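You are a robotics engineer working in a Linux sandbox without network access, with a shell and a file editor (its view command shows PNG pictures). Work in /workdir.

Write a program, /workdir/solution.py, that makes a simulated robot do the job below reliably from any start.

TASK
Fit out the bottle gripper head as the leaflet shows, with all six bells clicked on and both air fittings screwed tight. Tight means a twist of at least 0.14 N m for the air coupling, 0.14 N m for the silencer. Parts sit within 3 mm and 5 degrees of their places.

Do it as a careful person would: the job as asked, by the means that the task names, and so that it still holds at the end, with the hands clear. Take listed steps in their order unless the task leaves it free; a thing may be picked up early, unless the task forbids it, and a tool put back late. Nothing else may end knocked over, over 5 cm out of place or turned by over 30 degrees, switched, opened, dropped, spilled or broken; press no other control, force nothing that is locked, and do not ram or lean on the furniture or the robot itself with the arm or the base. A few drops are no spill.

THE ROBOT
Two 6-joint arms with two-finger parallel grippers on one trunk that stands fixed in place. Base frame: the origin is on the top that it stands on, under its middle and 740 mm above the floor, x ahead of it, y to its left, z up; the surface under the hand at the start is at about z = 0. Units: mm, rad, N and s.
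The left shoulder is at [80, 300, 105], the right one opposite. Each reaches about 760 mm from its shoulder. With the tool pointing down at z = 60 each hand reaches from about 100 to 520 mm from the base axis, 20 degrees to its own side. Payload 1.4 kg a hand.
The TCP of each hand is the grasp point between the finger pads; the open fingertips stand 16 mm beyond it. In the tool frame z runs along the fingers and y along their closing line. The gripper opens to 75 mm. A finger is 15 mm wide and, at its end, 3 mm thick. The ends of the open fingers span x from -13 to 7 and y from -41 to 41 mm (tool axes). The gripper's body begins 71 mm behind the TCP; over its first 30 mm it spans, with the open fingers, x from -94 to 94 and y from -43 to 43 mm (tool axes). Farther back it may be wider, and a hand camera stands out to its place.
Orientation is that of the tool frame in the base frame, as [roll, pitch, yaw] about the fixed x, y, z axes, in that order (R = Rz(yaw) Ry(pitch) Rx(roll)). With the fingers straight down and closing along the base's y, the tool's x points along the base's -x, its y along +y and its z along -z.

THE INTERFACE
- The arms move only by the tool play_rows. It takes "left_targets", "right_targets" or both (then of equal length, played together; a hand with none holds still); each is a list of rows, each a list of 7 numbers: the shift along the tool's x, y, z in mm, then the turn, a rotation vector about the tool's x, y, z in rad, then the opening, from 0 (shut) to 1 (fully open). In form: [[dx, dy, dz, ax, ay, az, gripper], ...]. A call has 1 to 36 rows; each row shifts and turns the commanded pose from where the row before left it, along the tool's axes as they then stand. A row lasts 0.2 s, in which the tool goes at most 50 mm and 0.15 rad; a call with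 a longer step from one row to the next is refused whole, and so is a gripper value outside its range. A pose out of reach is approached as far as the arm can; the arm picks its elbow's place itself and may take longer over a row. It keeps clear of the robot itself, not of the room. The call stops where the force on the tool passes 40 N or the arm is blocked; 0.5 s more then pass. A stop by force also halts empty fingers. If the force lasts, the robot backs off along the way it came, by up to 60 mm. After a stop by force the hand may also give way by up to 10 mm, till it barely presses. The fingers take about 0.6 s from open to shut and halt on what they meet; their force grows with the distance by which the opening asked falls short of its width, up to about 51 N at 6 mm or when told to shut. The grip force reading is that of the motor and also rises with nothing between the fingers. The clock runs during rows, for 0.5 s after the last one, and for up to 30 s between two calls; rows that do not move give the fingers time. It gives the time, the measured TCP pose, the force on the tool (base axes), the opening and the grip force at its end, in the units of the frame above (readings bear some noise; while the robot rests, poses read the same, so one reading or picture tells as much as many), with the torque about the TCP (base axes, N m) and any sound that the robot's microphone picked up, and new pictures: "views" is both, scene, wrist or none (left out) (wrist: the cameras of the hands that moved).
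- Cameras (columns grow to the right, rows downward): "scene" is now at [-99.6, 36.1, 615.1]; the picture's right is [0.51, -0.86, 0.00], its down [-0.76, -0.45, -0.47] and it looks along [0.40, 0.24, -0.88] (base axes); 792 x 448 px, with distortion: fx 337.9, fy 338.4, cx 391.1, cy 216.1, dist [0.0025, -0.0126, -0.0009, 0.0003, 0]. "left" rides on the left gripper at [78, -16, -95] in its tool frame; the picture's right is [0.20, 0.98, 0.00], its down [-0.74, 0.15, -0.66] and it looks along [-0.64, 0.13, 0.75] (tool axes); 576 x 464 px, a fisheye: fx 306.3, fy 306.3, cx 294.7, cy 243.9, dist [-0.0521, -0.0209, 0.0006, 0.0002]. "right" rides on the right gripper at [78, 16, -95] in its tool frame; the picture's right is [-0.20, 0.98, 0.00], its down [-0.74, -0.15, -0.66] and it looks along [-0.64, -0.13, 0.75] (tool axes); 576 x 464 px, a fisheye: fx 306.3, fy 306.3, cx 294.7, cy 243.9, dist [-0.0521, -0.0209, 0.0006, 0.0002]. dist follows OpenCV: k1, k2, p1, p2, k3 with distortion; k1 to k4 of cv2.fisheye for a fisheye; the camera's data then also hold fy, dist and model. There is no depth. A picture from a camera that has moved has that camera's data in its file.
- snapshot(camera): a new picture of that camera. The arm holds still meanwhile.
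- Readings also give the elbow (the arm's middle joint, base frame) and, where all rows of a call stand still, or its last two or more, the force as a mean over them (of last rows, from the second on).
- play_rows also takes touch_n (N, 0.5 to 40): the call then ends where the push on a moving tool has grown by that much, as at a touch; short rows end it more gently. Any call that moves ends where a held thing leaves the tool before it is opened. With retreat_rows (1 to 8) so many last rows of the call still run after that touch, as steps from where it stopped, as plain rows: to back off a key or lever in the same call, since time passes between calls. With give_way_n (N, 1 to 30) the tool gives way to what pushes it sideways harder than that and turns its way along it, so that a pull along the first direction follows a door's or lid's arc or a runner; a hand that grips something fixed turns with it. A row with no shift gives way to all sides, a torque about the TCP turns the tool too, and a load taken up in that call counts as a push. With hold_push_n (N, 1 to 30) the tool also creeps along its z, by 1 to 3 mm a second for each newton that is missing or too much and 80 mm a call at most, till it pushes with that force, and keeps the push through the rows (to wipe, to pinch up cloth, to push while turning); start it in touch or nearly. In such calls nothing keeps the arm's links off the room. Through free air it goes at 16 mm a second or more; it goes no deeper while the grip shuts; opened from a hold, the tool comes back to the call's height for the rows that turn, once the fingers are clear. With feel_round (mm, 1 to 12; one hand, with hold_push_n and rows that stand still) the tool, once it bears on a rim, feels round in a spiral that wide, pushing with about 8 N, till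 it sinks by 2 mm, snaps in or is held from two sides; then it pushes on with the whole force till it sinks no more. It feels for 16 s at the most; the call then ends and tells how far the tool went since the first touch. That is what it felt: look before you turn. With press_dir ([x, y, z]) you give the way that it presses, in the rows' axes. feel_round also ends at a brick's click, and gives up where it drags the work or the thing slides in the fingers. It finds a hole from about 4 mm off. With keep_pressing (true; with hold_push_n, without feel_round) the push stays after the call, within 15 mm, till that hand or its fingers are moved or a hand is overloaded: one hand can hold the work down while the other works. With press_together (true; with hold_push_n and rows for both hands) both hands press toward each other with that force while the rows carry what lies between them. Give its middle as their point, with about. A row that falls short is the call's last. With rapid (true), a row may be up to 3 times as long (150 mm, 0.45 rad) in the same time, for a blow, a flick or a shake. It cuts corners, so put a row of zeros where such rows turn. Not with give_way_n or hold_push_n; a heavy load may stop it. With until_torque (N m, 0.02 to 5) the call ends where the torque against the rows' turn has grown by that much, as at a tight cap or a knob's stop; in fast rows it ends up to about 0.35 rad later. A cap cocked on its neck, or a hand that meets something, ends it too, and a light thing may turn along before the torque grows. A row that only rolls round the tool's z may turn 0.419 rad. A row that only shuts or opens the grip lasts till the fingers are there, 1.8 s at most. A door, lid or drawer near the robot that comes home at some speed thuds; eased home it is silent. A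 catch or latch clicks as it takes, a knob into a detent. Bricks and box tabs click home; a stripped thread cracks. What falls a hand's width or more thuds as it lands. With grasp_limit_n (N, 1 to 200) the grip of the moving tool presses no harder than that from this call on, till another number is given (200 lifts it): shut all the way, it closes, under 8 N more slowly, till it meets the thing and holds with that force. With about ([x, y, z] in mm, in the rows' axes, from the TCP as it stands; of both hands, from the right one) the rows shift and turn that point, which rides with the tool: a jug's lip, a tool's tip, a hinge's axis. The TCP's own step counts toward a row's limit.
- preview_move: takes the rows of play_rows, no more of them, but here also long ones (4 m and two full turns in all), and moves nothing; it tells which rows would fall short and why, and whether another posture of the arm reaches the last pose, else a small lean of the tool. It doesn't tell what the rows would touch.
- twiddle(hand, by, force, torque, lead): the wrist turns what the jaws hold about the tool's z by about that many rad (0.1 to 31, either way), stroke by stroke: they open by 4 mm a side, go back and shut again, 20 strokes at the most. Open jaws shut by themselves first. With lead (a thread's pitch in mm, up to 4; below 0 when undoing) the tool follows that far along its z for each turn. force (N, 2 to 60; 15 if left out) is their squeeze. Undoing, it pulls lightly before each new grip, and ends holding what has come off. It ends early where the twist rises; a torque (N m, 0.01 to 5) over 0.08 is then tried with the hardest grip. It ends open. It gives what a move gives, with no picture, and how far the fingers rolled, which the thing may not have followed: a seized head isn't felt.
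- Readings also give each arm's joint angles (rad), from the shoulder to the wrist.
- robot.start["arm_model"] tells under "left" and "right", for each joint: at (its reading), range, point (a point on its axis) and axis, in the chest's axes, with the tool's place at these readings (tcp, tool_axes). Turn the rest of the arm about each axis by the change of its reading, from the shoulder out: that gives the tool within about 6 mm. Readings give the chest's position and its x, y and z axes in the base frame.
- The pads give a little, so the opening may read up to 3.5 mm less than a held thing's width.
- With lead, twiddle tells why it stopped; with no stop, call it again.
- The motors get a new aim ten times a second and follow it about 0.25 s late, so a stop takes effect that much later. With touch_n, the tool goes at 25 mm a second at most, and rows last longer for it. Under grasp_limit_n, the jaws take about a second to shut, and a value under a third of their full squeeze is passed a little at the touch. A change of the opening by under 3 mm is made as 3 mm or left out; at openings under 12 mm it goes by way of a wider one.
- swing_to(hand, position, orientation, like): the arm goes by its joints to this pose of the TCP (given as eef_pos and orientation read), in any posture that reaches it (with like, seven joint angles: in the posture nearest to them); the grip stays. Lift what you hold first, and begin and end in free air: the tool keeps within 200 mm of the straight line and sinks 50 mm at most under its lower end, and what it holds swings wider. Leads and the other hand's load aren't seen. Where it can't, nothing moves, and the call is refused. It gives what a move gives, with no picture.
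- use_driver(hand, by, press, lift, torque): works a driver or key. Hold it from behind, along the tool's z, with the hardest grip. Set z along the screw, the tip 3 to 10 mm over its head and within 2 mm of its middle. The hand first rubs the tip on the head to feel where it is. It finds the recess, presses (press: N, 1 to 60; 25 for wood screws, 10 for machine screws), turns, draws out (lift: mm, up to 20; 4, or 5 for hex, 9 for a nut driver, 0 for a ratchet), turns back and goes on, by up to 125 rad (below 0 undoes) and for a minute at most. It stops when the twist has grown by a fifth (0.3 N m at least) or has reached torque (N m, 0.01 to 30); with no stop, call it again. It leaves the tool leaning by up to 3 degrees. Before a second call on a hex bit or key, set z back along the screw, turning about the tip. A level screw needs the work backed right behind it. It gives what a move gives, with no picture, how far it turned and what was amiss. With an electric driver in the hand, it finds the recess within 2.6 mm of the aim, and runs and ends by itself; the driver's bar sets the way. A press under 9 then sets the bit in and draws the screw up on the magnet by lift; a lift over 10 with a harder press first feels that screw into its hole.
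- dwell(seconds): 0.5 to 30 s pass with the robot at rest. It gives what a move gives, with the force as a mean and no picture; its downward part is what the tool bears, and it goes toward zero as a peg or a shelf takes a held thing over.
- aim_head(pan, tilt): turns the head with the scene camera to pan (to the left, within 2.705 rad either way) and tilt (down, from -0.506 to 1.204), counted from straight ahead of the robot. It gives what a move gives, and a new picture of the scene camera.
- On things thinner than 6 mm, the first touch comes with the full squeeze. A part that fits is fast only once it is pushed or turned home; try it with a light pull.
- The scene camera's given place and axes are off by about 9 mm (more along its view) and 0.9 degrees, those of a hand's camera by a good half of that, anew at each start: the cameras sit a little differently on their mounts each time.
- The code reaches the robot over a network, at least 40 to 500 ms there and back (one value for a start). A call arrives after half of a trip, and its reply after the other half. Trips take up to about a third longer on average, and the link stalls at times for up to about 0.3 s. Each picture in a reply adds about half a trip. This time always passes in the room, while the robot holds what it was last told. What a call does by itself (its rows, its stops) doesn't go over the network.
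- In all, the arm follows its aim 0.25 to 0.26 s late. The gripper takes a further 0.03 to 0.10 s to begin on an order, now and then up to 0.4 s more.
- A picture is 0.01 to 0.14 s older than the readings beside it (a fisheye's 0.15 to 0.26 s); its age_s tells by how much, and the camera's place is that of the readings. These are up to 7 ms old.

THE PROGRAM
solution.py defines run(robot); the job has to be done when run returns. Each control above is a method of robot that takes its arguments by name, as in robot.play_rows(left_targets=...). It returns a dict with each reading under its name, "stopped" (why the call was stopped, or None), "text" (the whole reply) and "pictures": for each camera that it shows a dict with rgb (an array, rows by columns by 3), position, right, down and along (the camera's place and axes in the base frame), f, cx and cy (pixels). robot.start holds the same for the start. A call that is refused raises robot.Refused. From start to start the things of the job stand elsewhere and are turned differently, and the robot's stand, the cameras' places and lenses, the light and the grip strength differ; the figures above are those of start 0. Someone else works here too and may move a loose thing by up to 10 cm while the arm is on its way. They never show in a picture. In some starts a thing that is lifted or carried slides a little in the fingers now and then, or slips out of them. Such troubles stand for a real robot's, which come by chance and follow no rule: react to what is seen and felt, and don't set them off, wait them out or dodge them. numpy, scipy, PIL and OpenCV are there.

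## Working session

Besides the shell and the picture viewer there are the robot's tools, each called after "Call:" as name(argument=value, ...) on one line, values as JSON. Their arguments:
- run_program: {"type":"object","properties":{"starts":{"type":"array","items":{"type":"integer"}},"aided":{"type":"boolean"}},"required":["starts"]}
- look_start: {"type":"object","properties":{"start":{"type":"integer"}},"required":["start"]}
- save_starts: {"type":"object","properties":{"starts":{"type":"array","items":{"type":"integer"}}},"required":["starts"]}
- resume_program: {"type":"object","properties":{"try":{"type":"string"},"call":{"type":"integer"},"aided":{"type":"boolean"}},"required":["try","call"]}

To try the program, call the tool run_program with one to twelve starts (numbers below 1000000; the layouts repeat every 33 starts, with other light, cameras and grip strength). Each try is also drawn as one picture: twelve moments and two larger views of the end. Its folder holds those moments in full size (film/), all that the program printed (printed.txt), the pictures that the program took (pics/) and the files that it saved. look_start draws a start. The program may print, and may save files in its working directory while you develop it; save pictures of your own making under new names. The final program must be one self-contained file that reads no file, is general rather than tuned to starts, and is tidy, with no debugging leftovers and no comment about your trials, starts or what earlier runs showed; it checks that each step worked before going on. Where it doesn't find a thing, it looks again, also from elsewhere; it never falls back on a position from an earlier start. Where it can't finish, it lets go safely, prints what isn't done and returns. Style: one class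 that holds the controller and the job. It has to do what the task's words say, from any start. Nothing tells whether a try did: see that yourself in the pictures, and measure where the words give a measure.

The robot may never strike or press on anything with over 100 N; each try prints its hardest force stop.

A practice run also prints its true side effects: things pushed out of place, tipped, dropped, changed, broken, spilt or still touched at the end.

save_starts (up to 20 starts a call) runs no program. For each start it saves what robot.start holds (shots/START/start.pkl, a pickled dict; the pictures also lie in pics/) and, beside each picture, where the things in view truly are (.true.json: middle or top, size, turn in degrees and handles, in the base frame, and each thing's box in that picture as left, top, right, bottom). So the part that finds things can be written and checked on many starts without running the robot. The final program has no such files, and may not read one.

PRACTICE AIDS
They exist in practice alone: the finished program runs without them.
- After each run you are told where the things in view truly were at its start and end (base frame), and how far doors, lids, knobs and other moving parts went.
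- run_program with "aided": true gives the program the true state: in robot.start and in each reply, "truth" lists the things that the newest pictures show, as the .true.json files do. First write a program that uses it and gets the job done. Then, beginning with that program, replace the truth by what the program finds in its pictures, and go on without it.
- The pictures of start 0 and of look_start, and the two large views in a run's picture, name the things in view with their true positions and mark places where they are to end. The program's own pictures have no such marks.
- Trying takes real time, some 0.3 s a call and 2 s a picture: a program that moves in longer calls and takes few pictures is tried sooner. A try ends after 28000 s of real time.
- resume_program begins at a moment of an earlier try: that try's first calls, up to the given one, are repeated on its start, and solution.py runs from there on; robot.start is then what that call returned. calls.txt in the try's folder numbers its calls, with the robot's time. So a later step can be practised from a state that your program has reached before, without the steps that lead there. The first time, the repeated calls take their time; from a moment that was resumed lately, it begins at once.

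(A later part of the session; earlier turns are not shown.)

Call:
run_program(starts=[121,122,123,124,125,126,127,128,129,130,131,132])

```text
start 121: the program ran to its end; ended at 1262 s after 704 calls; force stops 0; side effects: none; picture: runs/031_start121/film.png
truly, at the start (base frame, mm): centring pin middle [401.0, -406.0, 18.0], turned -5.0 degrees; rubber sleeve middle [544.0, -261.0, 17.0], turned -1.0 degrees; centring pin middle [760.0, -168.0, 18.0], turned 9.0 degrees; rubber sleeve middle [334.0, -313.0, 17.0], turned 127.0 degrees; centring pin middle [649.0, -272.0, 18.0], turned 113.0 degrees; rubber sleeve middle [707.0, -437.0, 17.0], turned 148.0 degrees; centring pin middle [552.0, -121.0, 18.0], turned 78.0 degrees; rubber sleeve middle [505.0, -469.0, 17.0], turned 38.0 degrees; centring pin middle [696.0, -63.0, 18.0], turned 127.0 degrees; rubber sleeve middle [767.0, -269.0, 17.0], turned 12.0 degrees; centring pin middle [478.0, -212.0, 18.0], turned 30.0 degrees; rubber sleeve middle [725.0, -335.0, 17.0], turned -1.0 degrees; guide bell middle [277.0, -215.0, 25.0], turned 171.0 degrees; guide bell middle [259.0, 301.0, 25.0], turned -60.0 degrees; guide bell middle [-117.0, 18.0, 25.0], turned -53.0 degrees; guide bell middle [463.0, -36.0, 25.0], turned -78.0 degrees
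truly, at the end (base frame, mm): rubber sleeve middle [351.0, -74.0, 56.0], turned 25.0 degrees; rubber sleeve middle [409.0, -132.0, 56.0], turned 151.0 degrees; centring pin middle [293.0, -132.0, 52.0], turned 129.0 degrees; rubber sleeve middle [293.0, -132.0, 56.0], turned -174.0 degrees; centring pin middle [293.0, -15.0, 52.0], turned 94.0 degrees; rubber sleeve middle [293.0, -15.0, 56.0], turned 96.0 degrees; centring pin middle [234.0, -74.0, 52.0], turned 157.0 degrees; rubber sleeve middle [234.0, -73.0, 56.0], turned 51.0 degrees; rubber sleeve middle [351.0, -190.0, 56.0], turned 151.0 degrees; guide bell middle [409.0, -132.0, 71.0], turned 155.0 degrees; guide bell middle [293.0, -132.0, 71.0], turned -75.0 degrees; guide bell middle [234.0, -73.0, 71.0], turned -78.0 degrees; guide bell middle [351.0, -73.0, 71.0], turned -78.0 degrees; guide bell middle [293.0, -15.0, 71.0], turned -46.0 degrees; guide bell middle [351.0, -190.0, 71.0], turned 38.0 degrees; air coupling middle [218.0, 1.0, 62.0], turned -110.0 degrees
[704] 1 mishaps; The head is fitted out.

start 122: the program ran to its end; ended at 977 s after 552 calls; force stops 0; side effects: none; picture: runs/031_start122/film.png
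truly, at the start (base frame, mm): centring pin middle [445.0, 56.0, 18.0], turned 169.0 degrees; rubber sleeve middle [422.0, -195.0, 17.0], turned -81.0 degrees; centring pin middle [203.0, -378.0, 18.0], turned -71.0 degrees; rubber sleeve middle [256.0, -193.0, 17.0], turned 86.0 degrees; centring pin middle [526.0, -360.0, 18.0], turned 154.0 degrees; rubber sleeve middle [273.0, -444.0, 17.0], turned -68.0 degrees; centring pin middle [430.0, -400.0, 18.0], turned -44.0 degrees; rubber sleeve middle [152.0, -164.0, 17.0], turned 73.0 degrees; centring pin middle [355.0, -369.0, 18.0], turned 100.0 degrees; rubber sleeve middle [326.0, -146.0, 17.0], turned -2.0 degrees; centring pin middle [489.0, -94.0, 18.0], turned 18.0 degrees; rubber sleeve middle [520.0, -241.0, 17.0], turned -41.0 degrees; guide bell middle [167.0, 0.0, 25.0], turned 102.0 degrees; guide bell middle [203.0, 452.0, 25.0], turned 47.0 degrees; guide bell middle [294.0, 519.0, 25.0], turned -72.0 degrees; guide bell middle [168.0, 124.0, 25.0], turned 104.0 degrees
truly, at the end (base frame, mm): centring pin middle [264.0, -32.0, 52.0], turned 169.0 degrees; rubber sleeve middle [264.0, 132.0, 56.0], turned -52.0 degrees; centring pin middle [264.0, 50.0, 52.0], turned 64.0 degrees; rubber sleeve middle [347.0, -33.0, 56.0], turned 104.0 degrees; rubber sleeve middle [263.0, 50.0, 56.0], turned 2.0 degrees; rubber sleeve middle [264.0, -33.0, 56.0], turned 98.0 degrees; centring pin middle [264.0, 133.0, 52.0], turned 175.0 degrees; rubber sleeve middle [346.0, 133.0, 56.0], turned 7.0 degrees; rubber sleeve middle [346.0, 50.0, 56.0], turned 0.0 degrees; guide bell middle [264.0, 133.0, 71.0], turned 87.0 degrees; guide bell middle [346.0, 132.0, 71.0], turned -28.0 degrees; guide bell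 middle [264.0, -32.0, 71.0], turned -176.0 degrees; guide bell middle [346.0, 50.0, 71.0], turned 74.0 degrees; guide bell middle [346.0, -33.0, 71.0], turned -46.0 degrees; guide bell middle [264.0, 50.0, 71.0], turned 19.0 degrees; air coupling middle [305.0, 196.0, 62.0], turned 117.0 degrees
[552] 0 mishaps; The head is fitted out.

start 123: the program ran to its end; ended at 1039 s after 615 calls; force stops 0; side effects: none; picture: runs/031_start123/film.png
truly, at the start (base frame, mm): centring pin middle [490.0, -132.0, 18.0], turned 91.0 degrees; rubber sleeve middle [204.0, -343.0, 17.0], turned 118.0 degrees; rubber sleeve middle [250.0, -563.0, 17.0], turned -129.0 degrees; centring pin middle [625.0, -540.0, 18.0], turned -55.0 degrees; rubber sleeve middle [189.0, -431.0, 17.0], turned 8.0 degrees; centring pin middle [374.0, -337.0, 18.0], turned 53.0 degrees; rubber sleeve middle [351.0, -403.0, 17.0], turned -70.0 degrees; centring pin middle [84.0, -571.0, 18.0], turned 179.0 degrees; rubber sleeve middle [264.0, -420.0, 17.0], turned 112.0 degrees; centring pin middle [375.0, -511.0, 18.0], turned -13.0 degrees; rubber sleeve middle [463.0, -454.0, 17.0], turned 70.0 degrees; guide bell middle [368.0, 132.0, 25.0], turned -68.0 degrees; guide bell middle [157.0, -107.0, 25.0], turned -72.0 degrees; guide bell middle [180.0, 278.0, 25.0], turned 111.0 degrees; guide bell middle [459.0, 134.0, 25.0], turned 151.0 degrees; guide bell middle [202.0, 70.0, 25.0], turned 97.0 degrees
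truly, at the end (base frame, mm): rubber sleeve middle [264.0, -232.0, 56.0], turned -175.0 degrees; centring pin middle [264.0, -150.0, 52.0], turned -106.0 degrees; rubber sleeve middle [347.0, -232.0, 56.0], turned -79.0 degrees; centring pin middle [264.0, -232.0, 52.0], turned -9.0 degrees; rubber sleeve middle [264.0, -151.0, 56.0], turned 107.0 degrees; centring pin middle [263.0, -67.0, 52.0], turned 173.0 degrees; rubber sleeve middle [346.0, -149.0, 56.0], turned -35.0 degrees; rubber sleeve middle [346.0, -67.0, 56.0], turned 168.0 degrees; rubber sleeve middle [264.0, -68.0, 56.0], turned 124.0 degrees; guide bell middle [346.0, -232.0, 71.0], turned -114.0 degrees; guide bell middle [346.0, -150.0, 71.0], turned -102.0 degrees; guide bell middle [264.0, -233.0, 71.0], turned -39.0 degrees; guide bell middle [264.0, -150.0, 71.0], turned 105.0 degrees; guide bell middle [346.0, -68.0, 71.0], turned 66.0 degrees; guide bell middle [264.0, -67.0, 71.0], turned 27.0 degrees; air coupling middle [305.0, -4.0, 62.0], turned -85.0 degrees
[615] 0 mishaps; The head is fitted out.

start 124: the program ran to its end; ended at 1068 s after 612 calls; force stops 0; side effects: none; picture: runs/031_start124/film.png
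truly, at the start (base frame, mm): centring pin middle [262.0, -266.0, 18.0], turned -57.0 degrees; rubber sleeve middle [98.0, -156.0, 17.0], turned -38.0 degrees; centring pin middle [471.0, 276.0, 18.0], turned 80.0 degrees; rubber sleeve middle [108.0, -34.0, 17.0], turned 131.0 degrees; centring pin middle [527.0, -63.0, 18.0], turned 85.0 degrees; rubber sleeve middle [434.0, 41.0, 17.0], turned 11.0 degrees; centring pin middle [493.0, 148.0, 18.0], turned -99.0 degrees; rubber sleeve middle [276.0, 45.0, 17.0], turned -72.0 degrees; centring pin middle [290.0, -56.0, 18.0], turned 49.0 degrees; rubber sleeve middle [546.0, -215.0, 17.0], turned 125.0 degrees; centring pin middle [446.0, -97.0, 18.0], turned -128.0 degrees; rubber sleeve middle [73.0, 132.0, 17.0], turned -107.0 degrees; guide bell middle [356.0, 561.0, 25.0], turned -96.0 degrees; guide bell middle [114.0, 555.0, 25.0], turned -8.0 degrees; guide bell middle [318.0, 458.0, 25.0], turned -1.0 degrees; guide bell middle [308.0, 674.0, 25.0], turned -99.0 degrees
truly, at the end (base frame, mm): rubber sleeve middle [264.0, 332.0, 56.0], turned 16.0 degrees; rubber sleeve middle [346.0, 168.0, 56.0], turned -177.0 degrees; rubber sleeve middle [346.0, 332.0, 56.0], turned 47.0 degrees; rubber sleeve middle [346.0, 250.0, 56.0], turned -30.0 degrees; rubber sleeve middle [264.0, 167.0, 56.0], turned 170.0 degrees; centring pin middle [264.0, 168.0, 52.0], turned -98.0 degrees; rubber sleeve middle [264.0, 250.0, 56.0], turned -53.0 degrees; guide bell middle [346.0, 332.0, 71.0], turned -126.0 degrees; guide bell middle [346.0, 168.0, 71.0], turned -113.0 degrees; guide bell middle [264.0, 250.0, 71.0], turned -76.0 degrees; guide bell middle [264.0, 167.0, 71.0], turned -171.0 degrees; guide bell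 middle [264.0, 332.0, 71.0], turned 40.0 degrees; guide bell middle [346.0, 250.0, 71.0], turned -120.0 degrees; air coupling middle [305.0, 396.0, 62.0], turned -152.0 degrees; silencer middle [305.0, 104.0, 63.0], turned 57.0 degrees; pocket pad middle [135.0, -726.0, 39.0], turned -90.0 degrees
[612] 0 mishaps; The head is fitted out.

start 125: the program ran to its end; ended at 1187 s after 645 calls; force stops 0; side effects: none; picture: runs/031_start125/film.png
truly, at the start (base frame, mm): centring pin middle [392.0, 225.0, 18.0], turned 84.0 degrees; rubber sleeve middle [406.0, -176.0, 17.0], turned 140.0 degrees; centring pin middle [218.0, -199.0, 18.0], turned 57.0 degrees; rubber sleeve middle [369.0, -71.0, 17.0], turned -174.0 degrees; centring pin middle [303.0, -195.0, 18.0], turned 87.0 degrees; rubber sleeve middle [146.0, 55.0, 17.0], turned -123.0 degrees; centring pin middle [147.0, -9.0, 18.0], turned -85.0 degrees; rubber sleeve middle [432.0, -7.0, 17.0], turned 67.0 degrees; centring pin middle [583.0, -116.0, 18.0], turned -98.0 degrees; rubber sleeve middle [461.0, -104.0, 17.0], turned 47.0 degrees; centring pin middle [417.0, -332.0, 18.0], turned 143.0 degrees; rubber sleeve middle [129.0, -155.0, 17.0], turned 80.0 degrees; guide bell middle [407.0, 112.0, 25.0], turned -47.0 degrees; guide bell middle [327.0, 464.0, 25.0], turned -117.0 degrees; guide bell middle [43.0, 520.0, 25.0], turned 16.0 degrees; guide bell middle [251.0, 587.0, 25.0], turned -47.0 degrees
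truly, at the end (base frame, mm): centring pin middle [264.0, 233.0, 52.0], turned 68.0 degrees; rubber sleeve middle [264.0, 150.0, 56.0], turned -168.0 degrees; rubber sleeve middle [263.0, 67.0, 56.0], turned -170.0 degrees; centring pin middle [264.0, 151.0, 52.0], turned 137.0 degrees; rubber sleeve middle [346.0, 68.0, 56.0], turned -86.0 degrees; centring pin middle [347.0, 67.0, 52.0], turned -38.0 degrees; rubber sleeve middle [347.0, 232.0, 56.0], turned 86.0 degrees; rubber sleeve middle [264.0, 232.0, 56.0], turned 129.0 degrees; centring pin middle [264.0, 67.0, 52.0], turned -157.0 degrees; rubber sleeve middle [347.0, 150.0, 56.0], turned 115.0 degrees; guide bell middle [264.0, 67.0, 71.0], turned -92.0 degrees; guide bell middle [346.0, 67.0, 71.0], turned -177.0 degrees; guide bell middle [346.0, 233.0, 71.0], turned -119.0 degrees; guide bell middle [346.0, 150.0, 71.0], turned -122.0 degrees; guide bell middle [264.0, 150.0, 71.0], turned 44.0 degrees; guide bell middle [264.0, 233.0, 71.0], turned -46.0 degrees
[645] 1 mishaps; The head is fitted out.

start 126: the program ran to its end; ended at 1442 s after 712 calls; force stops 0; side effects: none; picture: runs/031_start126/film.png
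truly, at the start (base frame, mm): centring pin middle [219.0, -262.0, 18.0], turned -26.0 degrees; rubber sleeve middle [317.0, -501.0, 17.0], turned 42.0 degrees; centring pin middle [589.0, -583.0, 18.0], turned 51.0 degrees; rubber sleeve middle [233.0, -656.0, 17.0], turned 50.0 degrees; centring pin middle [473.0, -178.0, 18.0], turned -102.0 degrees; rubber sleeve middle [164.0, -487.0, 17.0], turned 121.0 degrees; centring pin middle [575.0, -511.0, 18.0], turned -51.0 degrees; rubber sleeve middle [231.0, -400.0, 17.0], turned 121.0 degrees; centring pin middle [346.0, -675.0, 18.0], turned 13.0 degrees; rubber sleeve middle [462.0, -400.0, 17.0], turned -55.0 degrees; centring pin middle [367.0, -386.0, 18.0], turned 158.0 degrees; rubber sleeve middle [479.0, -492.0, 17.0], turned 39.0 degrees; guide bell middle [593.0, 193.0, 25.0], turned 52.0 degrees; guide bell middle [415.0, 132.0, 25.0], turned -156.0 degrees; guide bell middle [417.0, -17.0, 25.0], turned 7.0 degrees; guide bell middle [90.0, 73.0, 25.0], turned -40.0 degrees
truly, at the end (base frame, mm): rubber sleeve middle [346.0, -200.0, 56.0], turned 97.0 degrees; centring pin middle [264.0, -200.0, 52.0], turned 95.0 degrees; rubber sleeve middle [347.0, -282.0, 56.0], turned 107.0 degrees; rubber sleeve middle [264.0, -200.0, 56.0], turned -146.0 degrees; centring pin middle [264.0, -117.0, 52.0], turned 7.0 degrees; rubber sleeve middle [263.0, -118.0, 56.0], turned -162.0 degrees; rubber sleeve middle [346.0, -117.0, 56.0], turned -13.0 degrees; rubber sleeve middle [264.0, -282.0, 56.0], turned 86.0 degrees; guide bell middle [264.0, -200.0, 71.0], turned -37.0 degrees; guide bell middle [264.0, -118.0, 71.0], turned 174.0 degrees; guide bell middle [346.0, -200.0, 71.0], turned -5.0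 degrees; guide bell middle [264.0, -282.0, 71.0], turned -74.0 degrees; guide bell middle [346.0, -282.0, 71.0], turned 34.0 degrees; guide bell middle [346.0, -117.0, 71.0], turned -136.0 degrees; air coupling middle [305.0, -54.0, 62.0], turned 57.0 degrees; silencer middle [305.0, -346.0, 63.0], turned -83.0 degrees
[712] 3 mishaps; The head is fitted out.

start 127: the program ran to its end; ended at 1426 s after 683 calls; force stops 0; side effects: none; picture: runs/031_start127/film.png
truly, at the start (base frame, mm): centring pin middle [450.0, 115.0, 18.0], turned -127.0 degrees; rubber sleeve middle [427.0, -203.0, 17.0], turned -15.0 degrees; centring pin middle [346.0, -235.0, 18.0], turned -90.0 degrees; rubber sleeve middle [643.0, -153.0, 17.0], turned 62.0 degrees; centring pin middle [415.0, -289.0, 18.0], turned -170.0 degrees; rubber sleeve middle [433.0, -6.0, 17.0], turned 102.0 degrees; centring pin middle [454.0, -117.0, 18.0], turned 68.0 degrees; rubber sleeve middle [149.0, 107.0, 17.0], turned 12.0 degrees; centring pin middle [308.0, -60.0, 18.0], turned 151.0 degrees; rubber sleeve middle [567.0, -171.0, 17.0], turned -27.0 degrees; centring pin middle [219.0, -248.0, 18.0], turned -29.0 degrees; rubber sleeve middle [178.0, -74.0, 17.0], turned 39.0 degrees; guide bell middle [393.0, 612.0, 25.0], turned -78.0 degrees; guide bell middle [274.0, 362.0, 25.0], turned -89.0 degrees; guide bell middle [466.0, 314.0, 25.0], turned 120.0 degrees; guide bell middle [157.0, 341.0, 25.0], turned -7.0 degrees
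truly, at the end (base frame, mm): centring pin middle [346.0, 67.0, 52.0], turned -142.0 degrees; rubber sleeve middle [346.0, 232.0, 56.0], turned 84.0 degrees; centring pin middle [263.0, 67.0, 52.0], turned -46.0 degrees; rubber sleeve middle [264.0, 232.0, 56.0], turned 178.0 degrees; centring pin middle [264.0, 232.0, 52.0], turned -49.0 degrees; rubber sleeve middle [264.0, 67.0, 56.0], turned 59.0 degrees; centring pin middle [264.0, 150.0, 52.0], turned 98.0 degrees; rubber sleeve middle [346.0, 150.0, 56.0], turned 49.0 degrees; rubber sleeve middle [264.0, 150.0, 56.0], turned 15.0 degrees; rubber sleeve middle [346.0, 67.0, 56.0], turned 78.0 degrees; guide bell middle [264.0, 67.0, 71.0], turned -154.0 degrees; guide bell middle [346.0, 233.0, 71.0], turned -164.0 degrees; guide bell middle [346.0, 67.0, 71.0], turned 75.0 degrees; guide bell middle [264.0, 233.0, 71.0], turned -85.0 degrees; guide bell middle [346.0, 150.0, 71.0], turned -17.0 degrees; guide bell middle [264.0, 150.0, 71.0], turned 162.0 degrees
[683] 2 mishaps; The head is fitted out.

start 128: the program ran to its end; ended at 1201 s after 589 calls; force stops 0; side effects: none; picture: runs/031_start128/film.png
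truly, at the start (base frame, mm): centring pin middle [188.0, -397.0, 18.0], turned 68.0 degrees; rubber sleeve middle [424.0, -99.0, 17.0], turned -76.0 degrees; centring pin middle [165.0, -320.0, 18.0], turned -138.0 degrees; rubber sleeve middle [403.0, -588.0, 17.0], turned -114.0 degrees; centring pin middle [-3.0, -524.0, 18.0], turned 78.0 degrees; rubber sleeve middle [272.0, -394.0, 17.0], turned -110.0 degrees; centring pin middle [438.0, -367.0, 18.0], turned 1.0 degrees; rubber sleeve middle [369.0, -191.0, 17.0], turned -116.0 degrees; centring pin middle [369.0, -472.0, 18.0], turned -70.0 degrees; rubber sleeve middle [213.0, -488.0, 17.0], turned 129.0 degrees; centring pin middle [375.0, -375.0, 18.0], turned 116.0 degrees; rubber sleeve middle [204.0, -608.0, 17.0], turned -98.0 degrees; guide bell middle [85.0, -118.0, 25.0], turned -24.0 degrees; guide bell middle [351.0, 294.0, 25.0], turned -42.0 degrees; guide bell middle [136.0, 45.0, 25.0], turned -142.0 degrees; guide bell middle [544.0, 179.0, 25.0], turned -70.0 degrees
truly, at the end (base frame, mm): centring pin middle [214.0, -150.0, 52.0], turned 173.0 degrees; rubber sleeve middle [296.0, -150.0, 56.0], turned -79.0 degrees; centring pin middle [214.0, -233.0, 52.0], turned 161.0 degrees; rubber sleeve middle [214.0, -233.0, 56.0], turned -4.0 degrees; rubber sleeve middle [214.0, -68.0, 56.0], turned -35.0 degrees; centring pin middle [296.0, -149.0, 52.0], turned 46.0 degrees; rubber sleeve middle [296.0, -67.0, 56.0], turned -92.0 degrees; centring pin middle [214.0, -67.0, 52.0], turned 19.0 degrees; rubber sleeve middle [214.0, -150.0, 56.0], turned -161.0 degrees; centring pin middle [296.0, -67.0, 52.0], turned 177.0 degrees; rubber sleeve middle [297.0, -233.0, 56.0], turned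 -26.0 degrees; guide bell middle [296.0, -233.0, 71.0], turned -54.0 degrees; guide bell middle [214.0, -150.0, 71.0], turned -117.0 degrees; guide bell middle [296.0, -67.0, 71.0], turned 173.0 degrees; guide bell middle [296.0, -150.0, 71.0], turned -115.0 degrees; guide bell middle [214.0, -232.0, 71.0], turned 10.0 degrees
[589] 0 mishaps; The head is fitted out.

start 129: the program ran to its end; ended at 942 s after 588 calls; force stops 0; side effects: none; picture: runs/031_start129/film.png
truly, at the start (base frame, mm): centring pin middle [321.0, -149.0, 18.0], turned -85.0 degrees; rubber sleeve middle [322.0, -292.0, 17.0], turned 40.0 degrees; centring pin middle [155.0, -188.0, 18.0], turned 49.0 degrees; rubber sleeve middle [175.0, -17.0, 17.0], turned -95.0 degrees; centring pin middle [654.0, -222.0, 18.0], turned 28.0 degrees; rubber sleeve middle [177.0, -384.0, 17.0], turned -29.0 degrees; centring pin middle [248.0, -142.0, 18.0], turned 166.0 degrees; rubber sleeve middle [461.0, -282.0, 17.0], turned 150.0 degrees; centring pin middle [249.0, -221.0, 18.0], turned -89.0 degrees; rubber sleeve middle [419.0, -171.0, 17.0], turned -156.0 degrees; centring pin middle [401.0, -378.0, 18.0], turned -88.0 degrees; rubber sleeve middle [87.0, -102.0, 17.0], turned -147.0 degrees; guide bell middle [168.0, 68.0, 25.0], turned 112.0 degrees; guide bell middle [284.0, 291.0, 25.0], turned 142.0 degrees; guide bell middle [300.0, 506.0, 25.0], turned -141.0 degrees; guide bell middle [414.0, 67.0, 25.0], turned 86.0 degrees
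truly, at the end (base frame, mm): rubber sleeve middle [347.0, 51.0, 56.0], turned 85.0 degrees; centring pin middle [263.0, 50.0, 52.0], turned 109.0 degrees; rubber sleeve middle [264.0, 50.0, 56.0], turned -116.0 degrees; centring pin middle [264.0, -32.0, 52.0], turned 56.0 degrees; rubber sleeve middle [264.0, -32.0, 56.0], turned -5.0 degrees; rubber sleeve middle [264.0, 133.0, 56.0], turned 179.0 degrees; rubber sleeve middle [347.0, 132.0, 56.0], turned -124.0 degrees; centring pin middle [264.0, 132.0, 52.0], turned -14.0 degrees; rubber sleeve middle [346.0, -32.0, 56.0], turned -165.0 degrees; guide bell middle [346.0, 50.0, 71.0], turned 98.0 degrees; guide bell middle [346.0, 132.0, 71.0], turned 127.0 degrees; guide bell middle [264.0, -33.0, 71.0], turned 128.0 degrees; guide bell middle [264.0, 133.0, 71.0], turned 116.0 degrees; guide bell middle [264.0, 50.0, 71.0], turned -106.0 degrees; guide bell middle [346.0, -33.0, 71.0], turned 136.0 degrees; air coupling middle [305.0, 196.0, 62.0], turned 87.0 degrees
[588] 0 mishaps; The head is fitted out.

start 130: the program ran to its end; ended at 1222 s after 666 calls; force stops 0; side effects: none; picture: runs/031_start130/film.png
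truly, at the start (base frame, mm): centring pin middle [418.0, -471.0, 18.0], turned -37.0 degrees; rubber sleeve middle [519.0, -530.0, 17.0], turned 79.0 degrees; centring pin middle [247.0, -390.0, 18.0], turned -14.0 degrees; rubber sleeve middle [143.0, -233.0, 17.0], turned -33.0 degrees; centring pin middle [12.0, -499.0, 18.0], turned 85.0 degrees; rubber sleeve middle [325.0, -539.0, 17.0], turned 110.0 degrees; centring pin middle [434.0, -105.0, 18.0], turned -148.0 degrees; rubber sleeve middle [363.0, -397.0, 17.0], turned 43.0 degrees; centring pin middle [381.0, -247.0, 18.0], turned 92.0 degrees; rubber sleeve middle [357.0, -675.0, 17.0], turned -116.0 degrees; centring pin middle [436.0, -405.0, 18.0], turned 76.0 degrees; rubber sleeve middle [590.0, -543.0, 17.0], turned -64.0 degrees; guide bell middle [79.0, -138.0, 25.0], turned -112.0 degrees; guide bell middle [380.0, 63.0, 25.0], turned -86.0 degrees; guide bell middle [221.0, 263.0, 25.0], turned -26.0 degrees; guide bell middle [99.0, 84.0, 25.0], turned 95.0 degrees
truly, at the end (base frame, mm): centring pin middle [296.0, -117.0, 52.0], turned 23.0 degrees; rubber sleeve middle [297.0, -283.0, 56.0], turned 116.0 degrees; centring pin middle [213.0, -282.0, 52.0], turned 46.0 degrees; rubber sleeve middle [214.0, -201.0, 56.0], turned -120.0 degrees; rubber sleeve middle [296.0, -117.0, 56.0], turned -171.0 degrees; centring pin middle [214.0, -200.0, 52.0], turned -179.0 degrees; rubber sleeve middle [297.0, -200.0, 56.0], turned 86.0 degrees; centring pin middle [213.0, -117.0, 52.0], turned 139.0 degrees; rubber sleeve middle [214.0, -118.0, 56.0], turned -6.0 degrees; centring pin middle [296.0, -199.0, 52.0], turned 107.0 degrees; rubber sleeve middle [214.0, -282.0, 56.0], turned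 -8.0 degrees; guide bell middle [296.0, -283.0, 71.0], turned -112.0 degrees; guide bell middle [296.0, -200.0, 71.0], turned -116.0 degrees; guide bell middle [214.0, -283.0, 71.0], turned 154.0 degrees; guide bell middle [296.0, -117.0, 71.0], turned 35.0 degrees; guide bell middle [214.0, -118.0, 71.0], turned 144.0 degrees
[666] 2 mishaps; The head is fitted out.

start 131: the program ran to its end; ended at 980 s after 595 calls; force stops 0; side effects: none; picture: runs/031_start131/film.png
truly, at the start (base frame, mm): centring pin middle [249.0, -385.0, 18.0], turned -45.0 degrees; rubber sleeve middle [178.0, -14.0, 17.0], turned 46.0 degrees; centring pin middle [423.0, -107.0, 18.0], turned 4.0 degrees; rubber sleeve middle [446.0, -207.0, 17.0], turned -71.0 degrees; centring pin middle [273.0, -518.0, 18.0], turned 7.0 degrees; rubber sleeve middle [403.0, -305.0, 17.0], turned -111.0 degrees; centring pin middle [630.0, -392.0, 18.0], turned -84.0 degrees; rubber sleeve middle [412.0, -427.0, 17.0], turned -166.0 degrees; centring pin middle [504.0, -412.0, 18.0], turned 95.0 degrees; rubber sleeve middle [185.0, -103.0, 17.0], turned -37.0 degrees; centring pin middle [266.0, -273.0, 18.0], turned 148.0 degrees; rubber sleeve middle [627.0, -330.0, 17.0], turned 23.0 degrees; guide bell middle [461.0, -4.0, 25.0], turned 5.0 degrees; guide bell middle [534.0, 209.0, 25.0], turned -99.0 degrees; guide bell middle [358.0, 236.0, 25.0], turned 171.0 degrees; guide bell middle [149.0, 415.0, 25.0], turned 99.0 degrees
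truly, at the end (base frame, mm): rubber sleeve middle [346.0, -133.0, 56.0], turned -6.0 degrees; rubber sleeve middle [347.0, 32.0, 56.0], turned -53.0 degrees; centring pin middle [264.0, 33.0, 52.0], turned 113.0 degrees; rubber sleeve middle [264.0, 33.0, 56.0], turned -59.0 degrees; centring pin middle [263.0, -132.0, 52.0], turned -39.0 degrees; rubber sleeve middle [346.0, -50.0, 56.0], turned -127.0 degrees; centring pin middle [264.0, -51.0, 52.0], turned 159.0 degrees; rubber sleeve middle [264.0, -50.0, 56.0], turned -32.0 degrees; rubber sleeve middle [264.0, -132.0, 56.0], turned 60.0 degrees; guide bell middle [346.0, 33.0, 71.0], turned 20.0 degrees; guide bell middle [264.0, -132.0, 71.0], turned -144.0 degrees; guide bell middle [346.0, -50.0, 71.0], turned 142.0 degrees; guide bell middle [264.0, 32.0, 71.0], turned 68.0 degrees; guide bell middle [264.0, -50.0, 71.0], turned -90.0 degrees; guide bell middle [346.0, -133.0, 71.0], turned -150.0 degrees; air coupling middle [305.0, 96.0, 62.0], turned -86.0 degrees
[595] 0 mishaps; The head is fitted out.

start 132: the program ran to its end; ended at 1236 s after 665 calls; force stops 0; side effects: none; picture: runs/031_start132/film.png
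truly, at the start (base frame, mm): centring pin middle [262.0, 23.0, 18.0], turned -83.0 degrees; rubber sleeve middle [273.0, -50.0, 17.0], turned 67.0 degrees; centring pin middle [495.0, 17.0, 18.0], turned -34.0 degrees; rubber sleeve middle [159.0, 143.0, 17.0], turned 38.0 degrees; centring pin middle [371.0, -103.0, 18.0], turned 16.0 degrees; rubber sleeve middle [235.0, -135.0, 17.0], turned -9.0 degrees; centring pin middle [496.0, 157.0, 18.0], turned -106.0 degrees; rubber sleeve middle [416.0, 244.0, 17.0], turned 14.0 degrees; centring pin middle [358.0, 44.0, 18.0], turned 161.0 degrees; rubber sleeve middle [508.0, -55.0, 17.0], turned 129.0 degrees; centring pin middle [628.0, -50.0, 18.0], turned 151.0 degrees; rubber sleeve middle [308.0, -233.0, 17.0], turned 124.0 degrees; guide bell middle [69.0, 460.0, 25.0], turned 95.0 degrees; guide bell middle [439.0, 723.0, 25.0], turned 56.0 degrees; guide bell middle [243.0, 590.0, 25.0], turned 74.0 degrees; guide bell middle [351.0, 447.0, 25.0], turned 139.0 degrees
truly, at the end (base frame, mm): rubber sleeve middle [347.0, 167.0, 56.0], turned 105.0 degrees; centring pin middle [264.0, 250.0, 52.0], turned 12.0 degrees; rubber sleeve middle [347.0, 333.0, 56.0], turned 60.0 degrees; centring pin middle [264.0, 168.0, 52.0], turned 46.0 degrees; rubber sleeve middle [264.0, 250.0, 56.0], turned 17.0 degrees; rubber sleeve middle [346.0, 250.0, 56.0], turned 30.0 degrees; centring pin middle [346.0, 167.0, 52.0], turned 177.0 degrees; rubber sleeve middle [264.0, 168.0, 56.0], turned 166.0 degrees; rubber sleeve middle [264.0, 332.0, 56.0], turned 171.0 degrees; guide bell middle [264.0, 250.0, 71.0], turned -40.0 degrees; guide bell middle [264.0, 332.0, 71.0], turned 29.0 degrees; guide bell middle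 [346.0, 333.0, 71.0], turned 14.0 degrees; guide bell middle [264.0, 167.0, 71.0], turned 39.0 degrees; guide bell middle [346.0, 250.0, 71.0], turned 133.0 degrees; guide bell middle [346.0, 167.0, 71.0], turned -56.0 degrees; air coupling middle [305.0, 396.0, 62.0], turned -163.0 degrees
[665] 1 mishaps; The head is fitted out.
```

```bash
cd /workdir && grep -E '!!|no plan|heard' runs/031_*/say.txt | cut -c1-220; ls runs/031_start128 runs/031_start128/film; cat runs/031_start128/printed.txt | tail -5
```

```text
runs/031_start121/say.txt:[287] !! Trying again: a carry was stopped: stopped in row 5 (right hand): the held thing left the tool; the commanded pose is now the measured one
runs/031_start121/say.txt:[704] !! The head is fitted out.
runs/031_start122/say.txt:[552] !! The head is fitted out.
runs/031_start123/say.txt:[615] !! The head is fitted out.
runs/031_start124/say.txt:[612] !! The head is fitted out.
runs/031_start125/say.txt:[520] !! Trying again: a carry was stopped: stopped in row 9 (left hand): the held thing left the tool; the commanded pose is now the measured one
runs/031_start125/say.txt:[645] !! The head is fitted out.
runs/031_start126/say.txt:[291] !! Trying again: a carry was stopped: stopped in row 6 (right hand): the held thing left the tool; the commanded pose is now the measured one
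runs/031_start126/say.txt:[381] !! Trying again: a carry was stopped: stopped in row 9 (right hand): the held thing left the tool; the commanded pose is now the measured one
runs/031_start126/say.txt:[476] !! Trying again: a carry was stopped: stopped in row 5 (left hand): the held thing left the tool; the commanded pose is now the measured one
runs/031_start126/say.txt:[712] !! The head is fitted out.
runs/031_start127/say.txt:[434] !! Trying again: a carry was stopped: stopped in row 5 (left hand): the held thing left the tool; the commanded pose is now the measured one
runs/031_start127/say.txt:[482] !! Trying again: a carry was stopped: stopped in row 25 (left hand): the held thing left the tool; the commanded pose is now the measured one
runs/031_start127/say.txt:[683] !! The head is fitted out.
runs/031_start128/say.txt:[589] !! The head is fitted out.
runs/031_start129/say.txt:[588] !! The head is fitted out.
runs/031_start130/say.txt:[378] !! Trying again: the fingers missed a bell
runs/031_start130/say.txt:[499] !! Trying again: a coupling does not go in
runs/031_start130/say.txt:[666] !! The head is fitted out.
runs/031_start131/say.txt:[595] !! The head is fitted out.
runs/031_start132/say.txt:[281] !! Trying again: a carry was stopped: stopped in row 12 (right hand): the held thing left the tool; the commanded pose is now the measured one
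runs/031_start132/say.txt:[665] !! The head is fitted out.
runs/031_start128:
calls.txt
film
film.png
fit0005.jpg
fit0006.jpg
fit0008.jpg
fit0010.jpg
fit0012.jpg
fit0014.jpg
fit0016.jpg
fit0018.jpg
fit0020.jpg
fit0023.jpg
fit0029.jpg
fit0037.jpg
fit0041.jpg
fit0047.jpg
fit0057.jpg
fit0061.jpg
fit0067.jpg
fit0076.jpg
fit0080.jpg
fit0086.jpg
fit0095.jpg
fit0099.jpg
fit0105.jpg
fit0114.jpg
fit0118.jpg
fit0125.jpg
fit0133.jpg
fit0139.jpg
fit0148.jpg
fit0152.jpg
fit0158.jpg
fit0167.jpg
fit0171.jpg
fit0177.jpg
fit0186.jpg
fit0190.jpg
fit0196.jpg
fit0205.jpg
fit0209.jpg
fit0215.jpg
fit0224.jpg
fit0228.jpg
fit0234.jpg
fit0243.jpg
fit0247.jpg
fit0253.jpg
fit0262.jpg
fit0266.jpg
fit0272.jpg
fit0281.jpg
fit0285.jpg
fit0287.jpg
fit0289.jpg
fit0291.jpg
fit0293.jpg
fit0295.jpg
fit0298.jpg
fit0304.jpg
fit0315.jpg
fit0319.jpg
fit0325.jpg
fit0338.jpg
fit0342.jpg
fit0348.jpg
fit0359.jpg
fit0364.jpg
fit0370.jpg
fit0379.jpg
fit0383.jpg
fit0389.jpg
fit0398.jpg
fit0403.jpg
fit0409.jpg
fit0417.jpg
fit0423.jpg
fit0431.jpg
fit0437.jpg
fit0500.jpg
fit0504.jpg
fit0510.jpg
fit0519.jpg
fit0527.jpg
fit0587.jpg
log.pkl
pics
printed.txt
say.txt
solution.py

runs/031_start128/film:
00_0s.png
01_35s.png
02_91s.png
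03_132s.png
04_191s.png
05_296s.png
06_413s.png
07_634s.png
08_744s.png
09_872s.png
10_1074s.png
11_1201s.png
[589] 0 mishaps; The head is fitted out.
```

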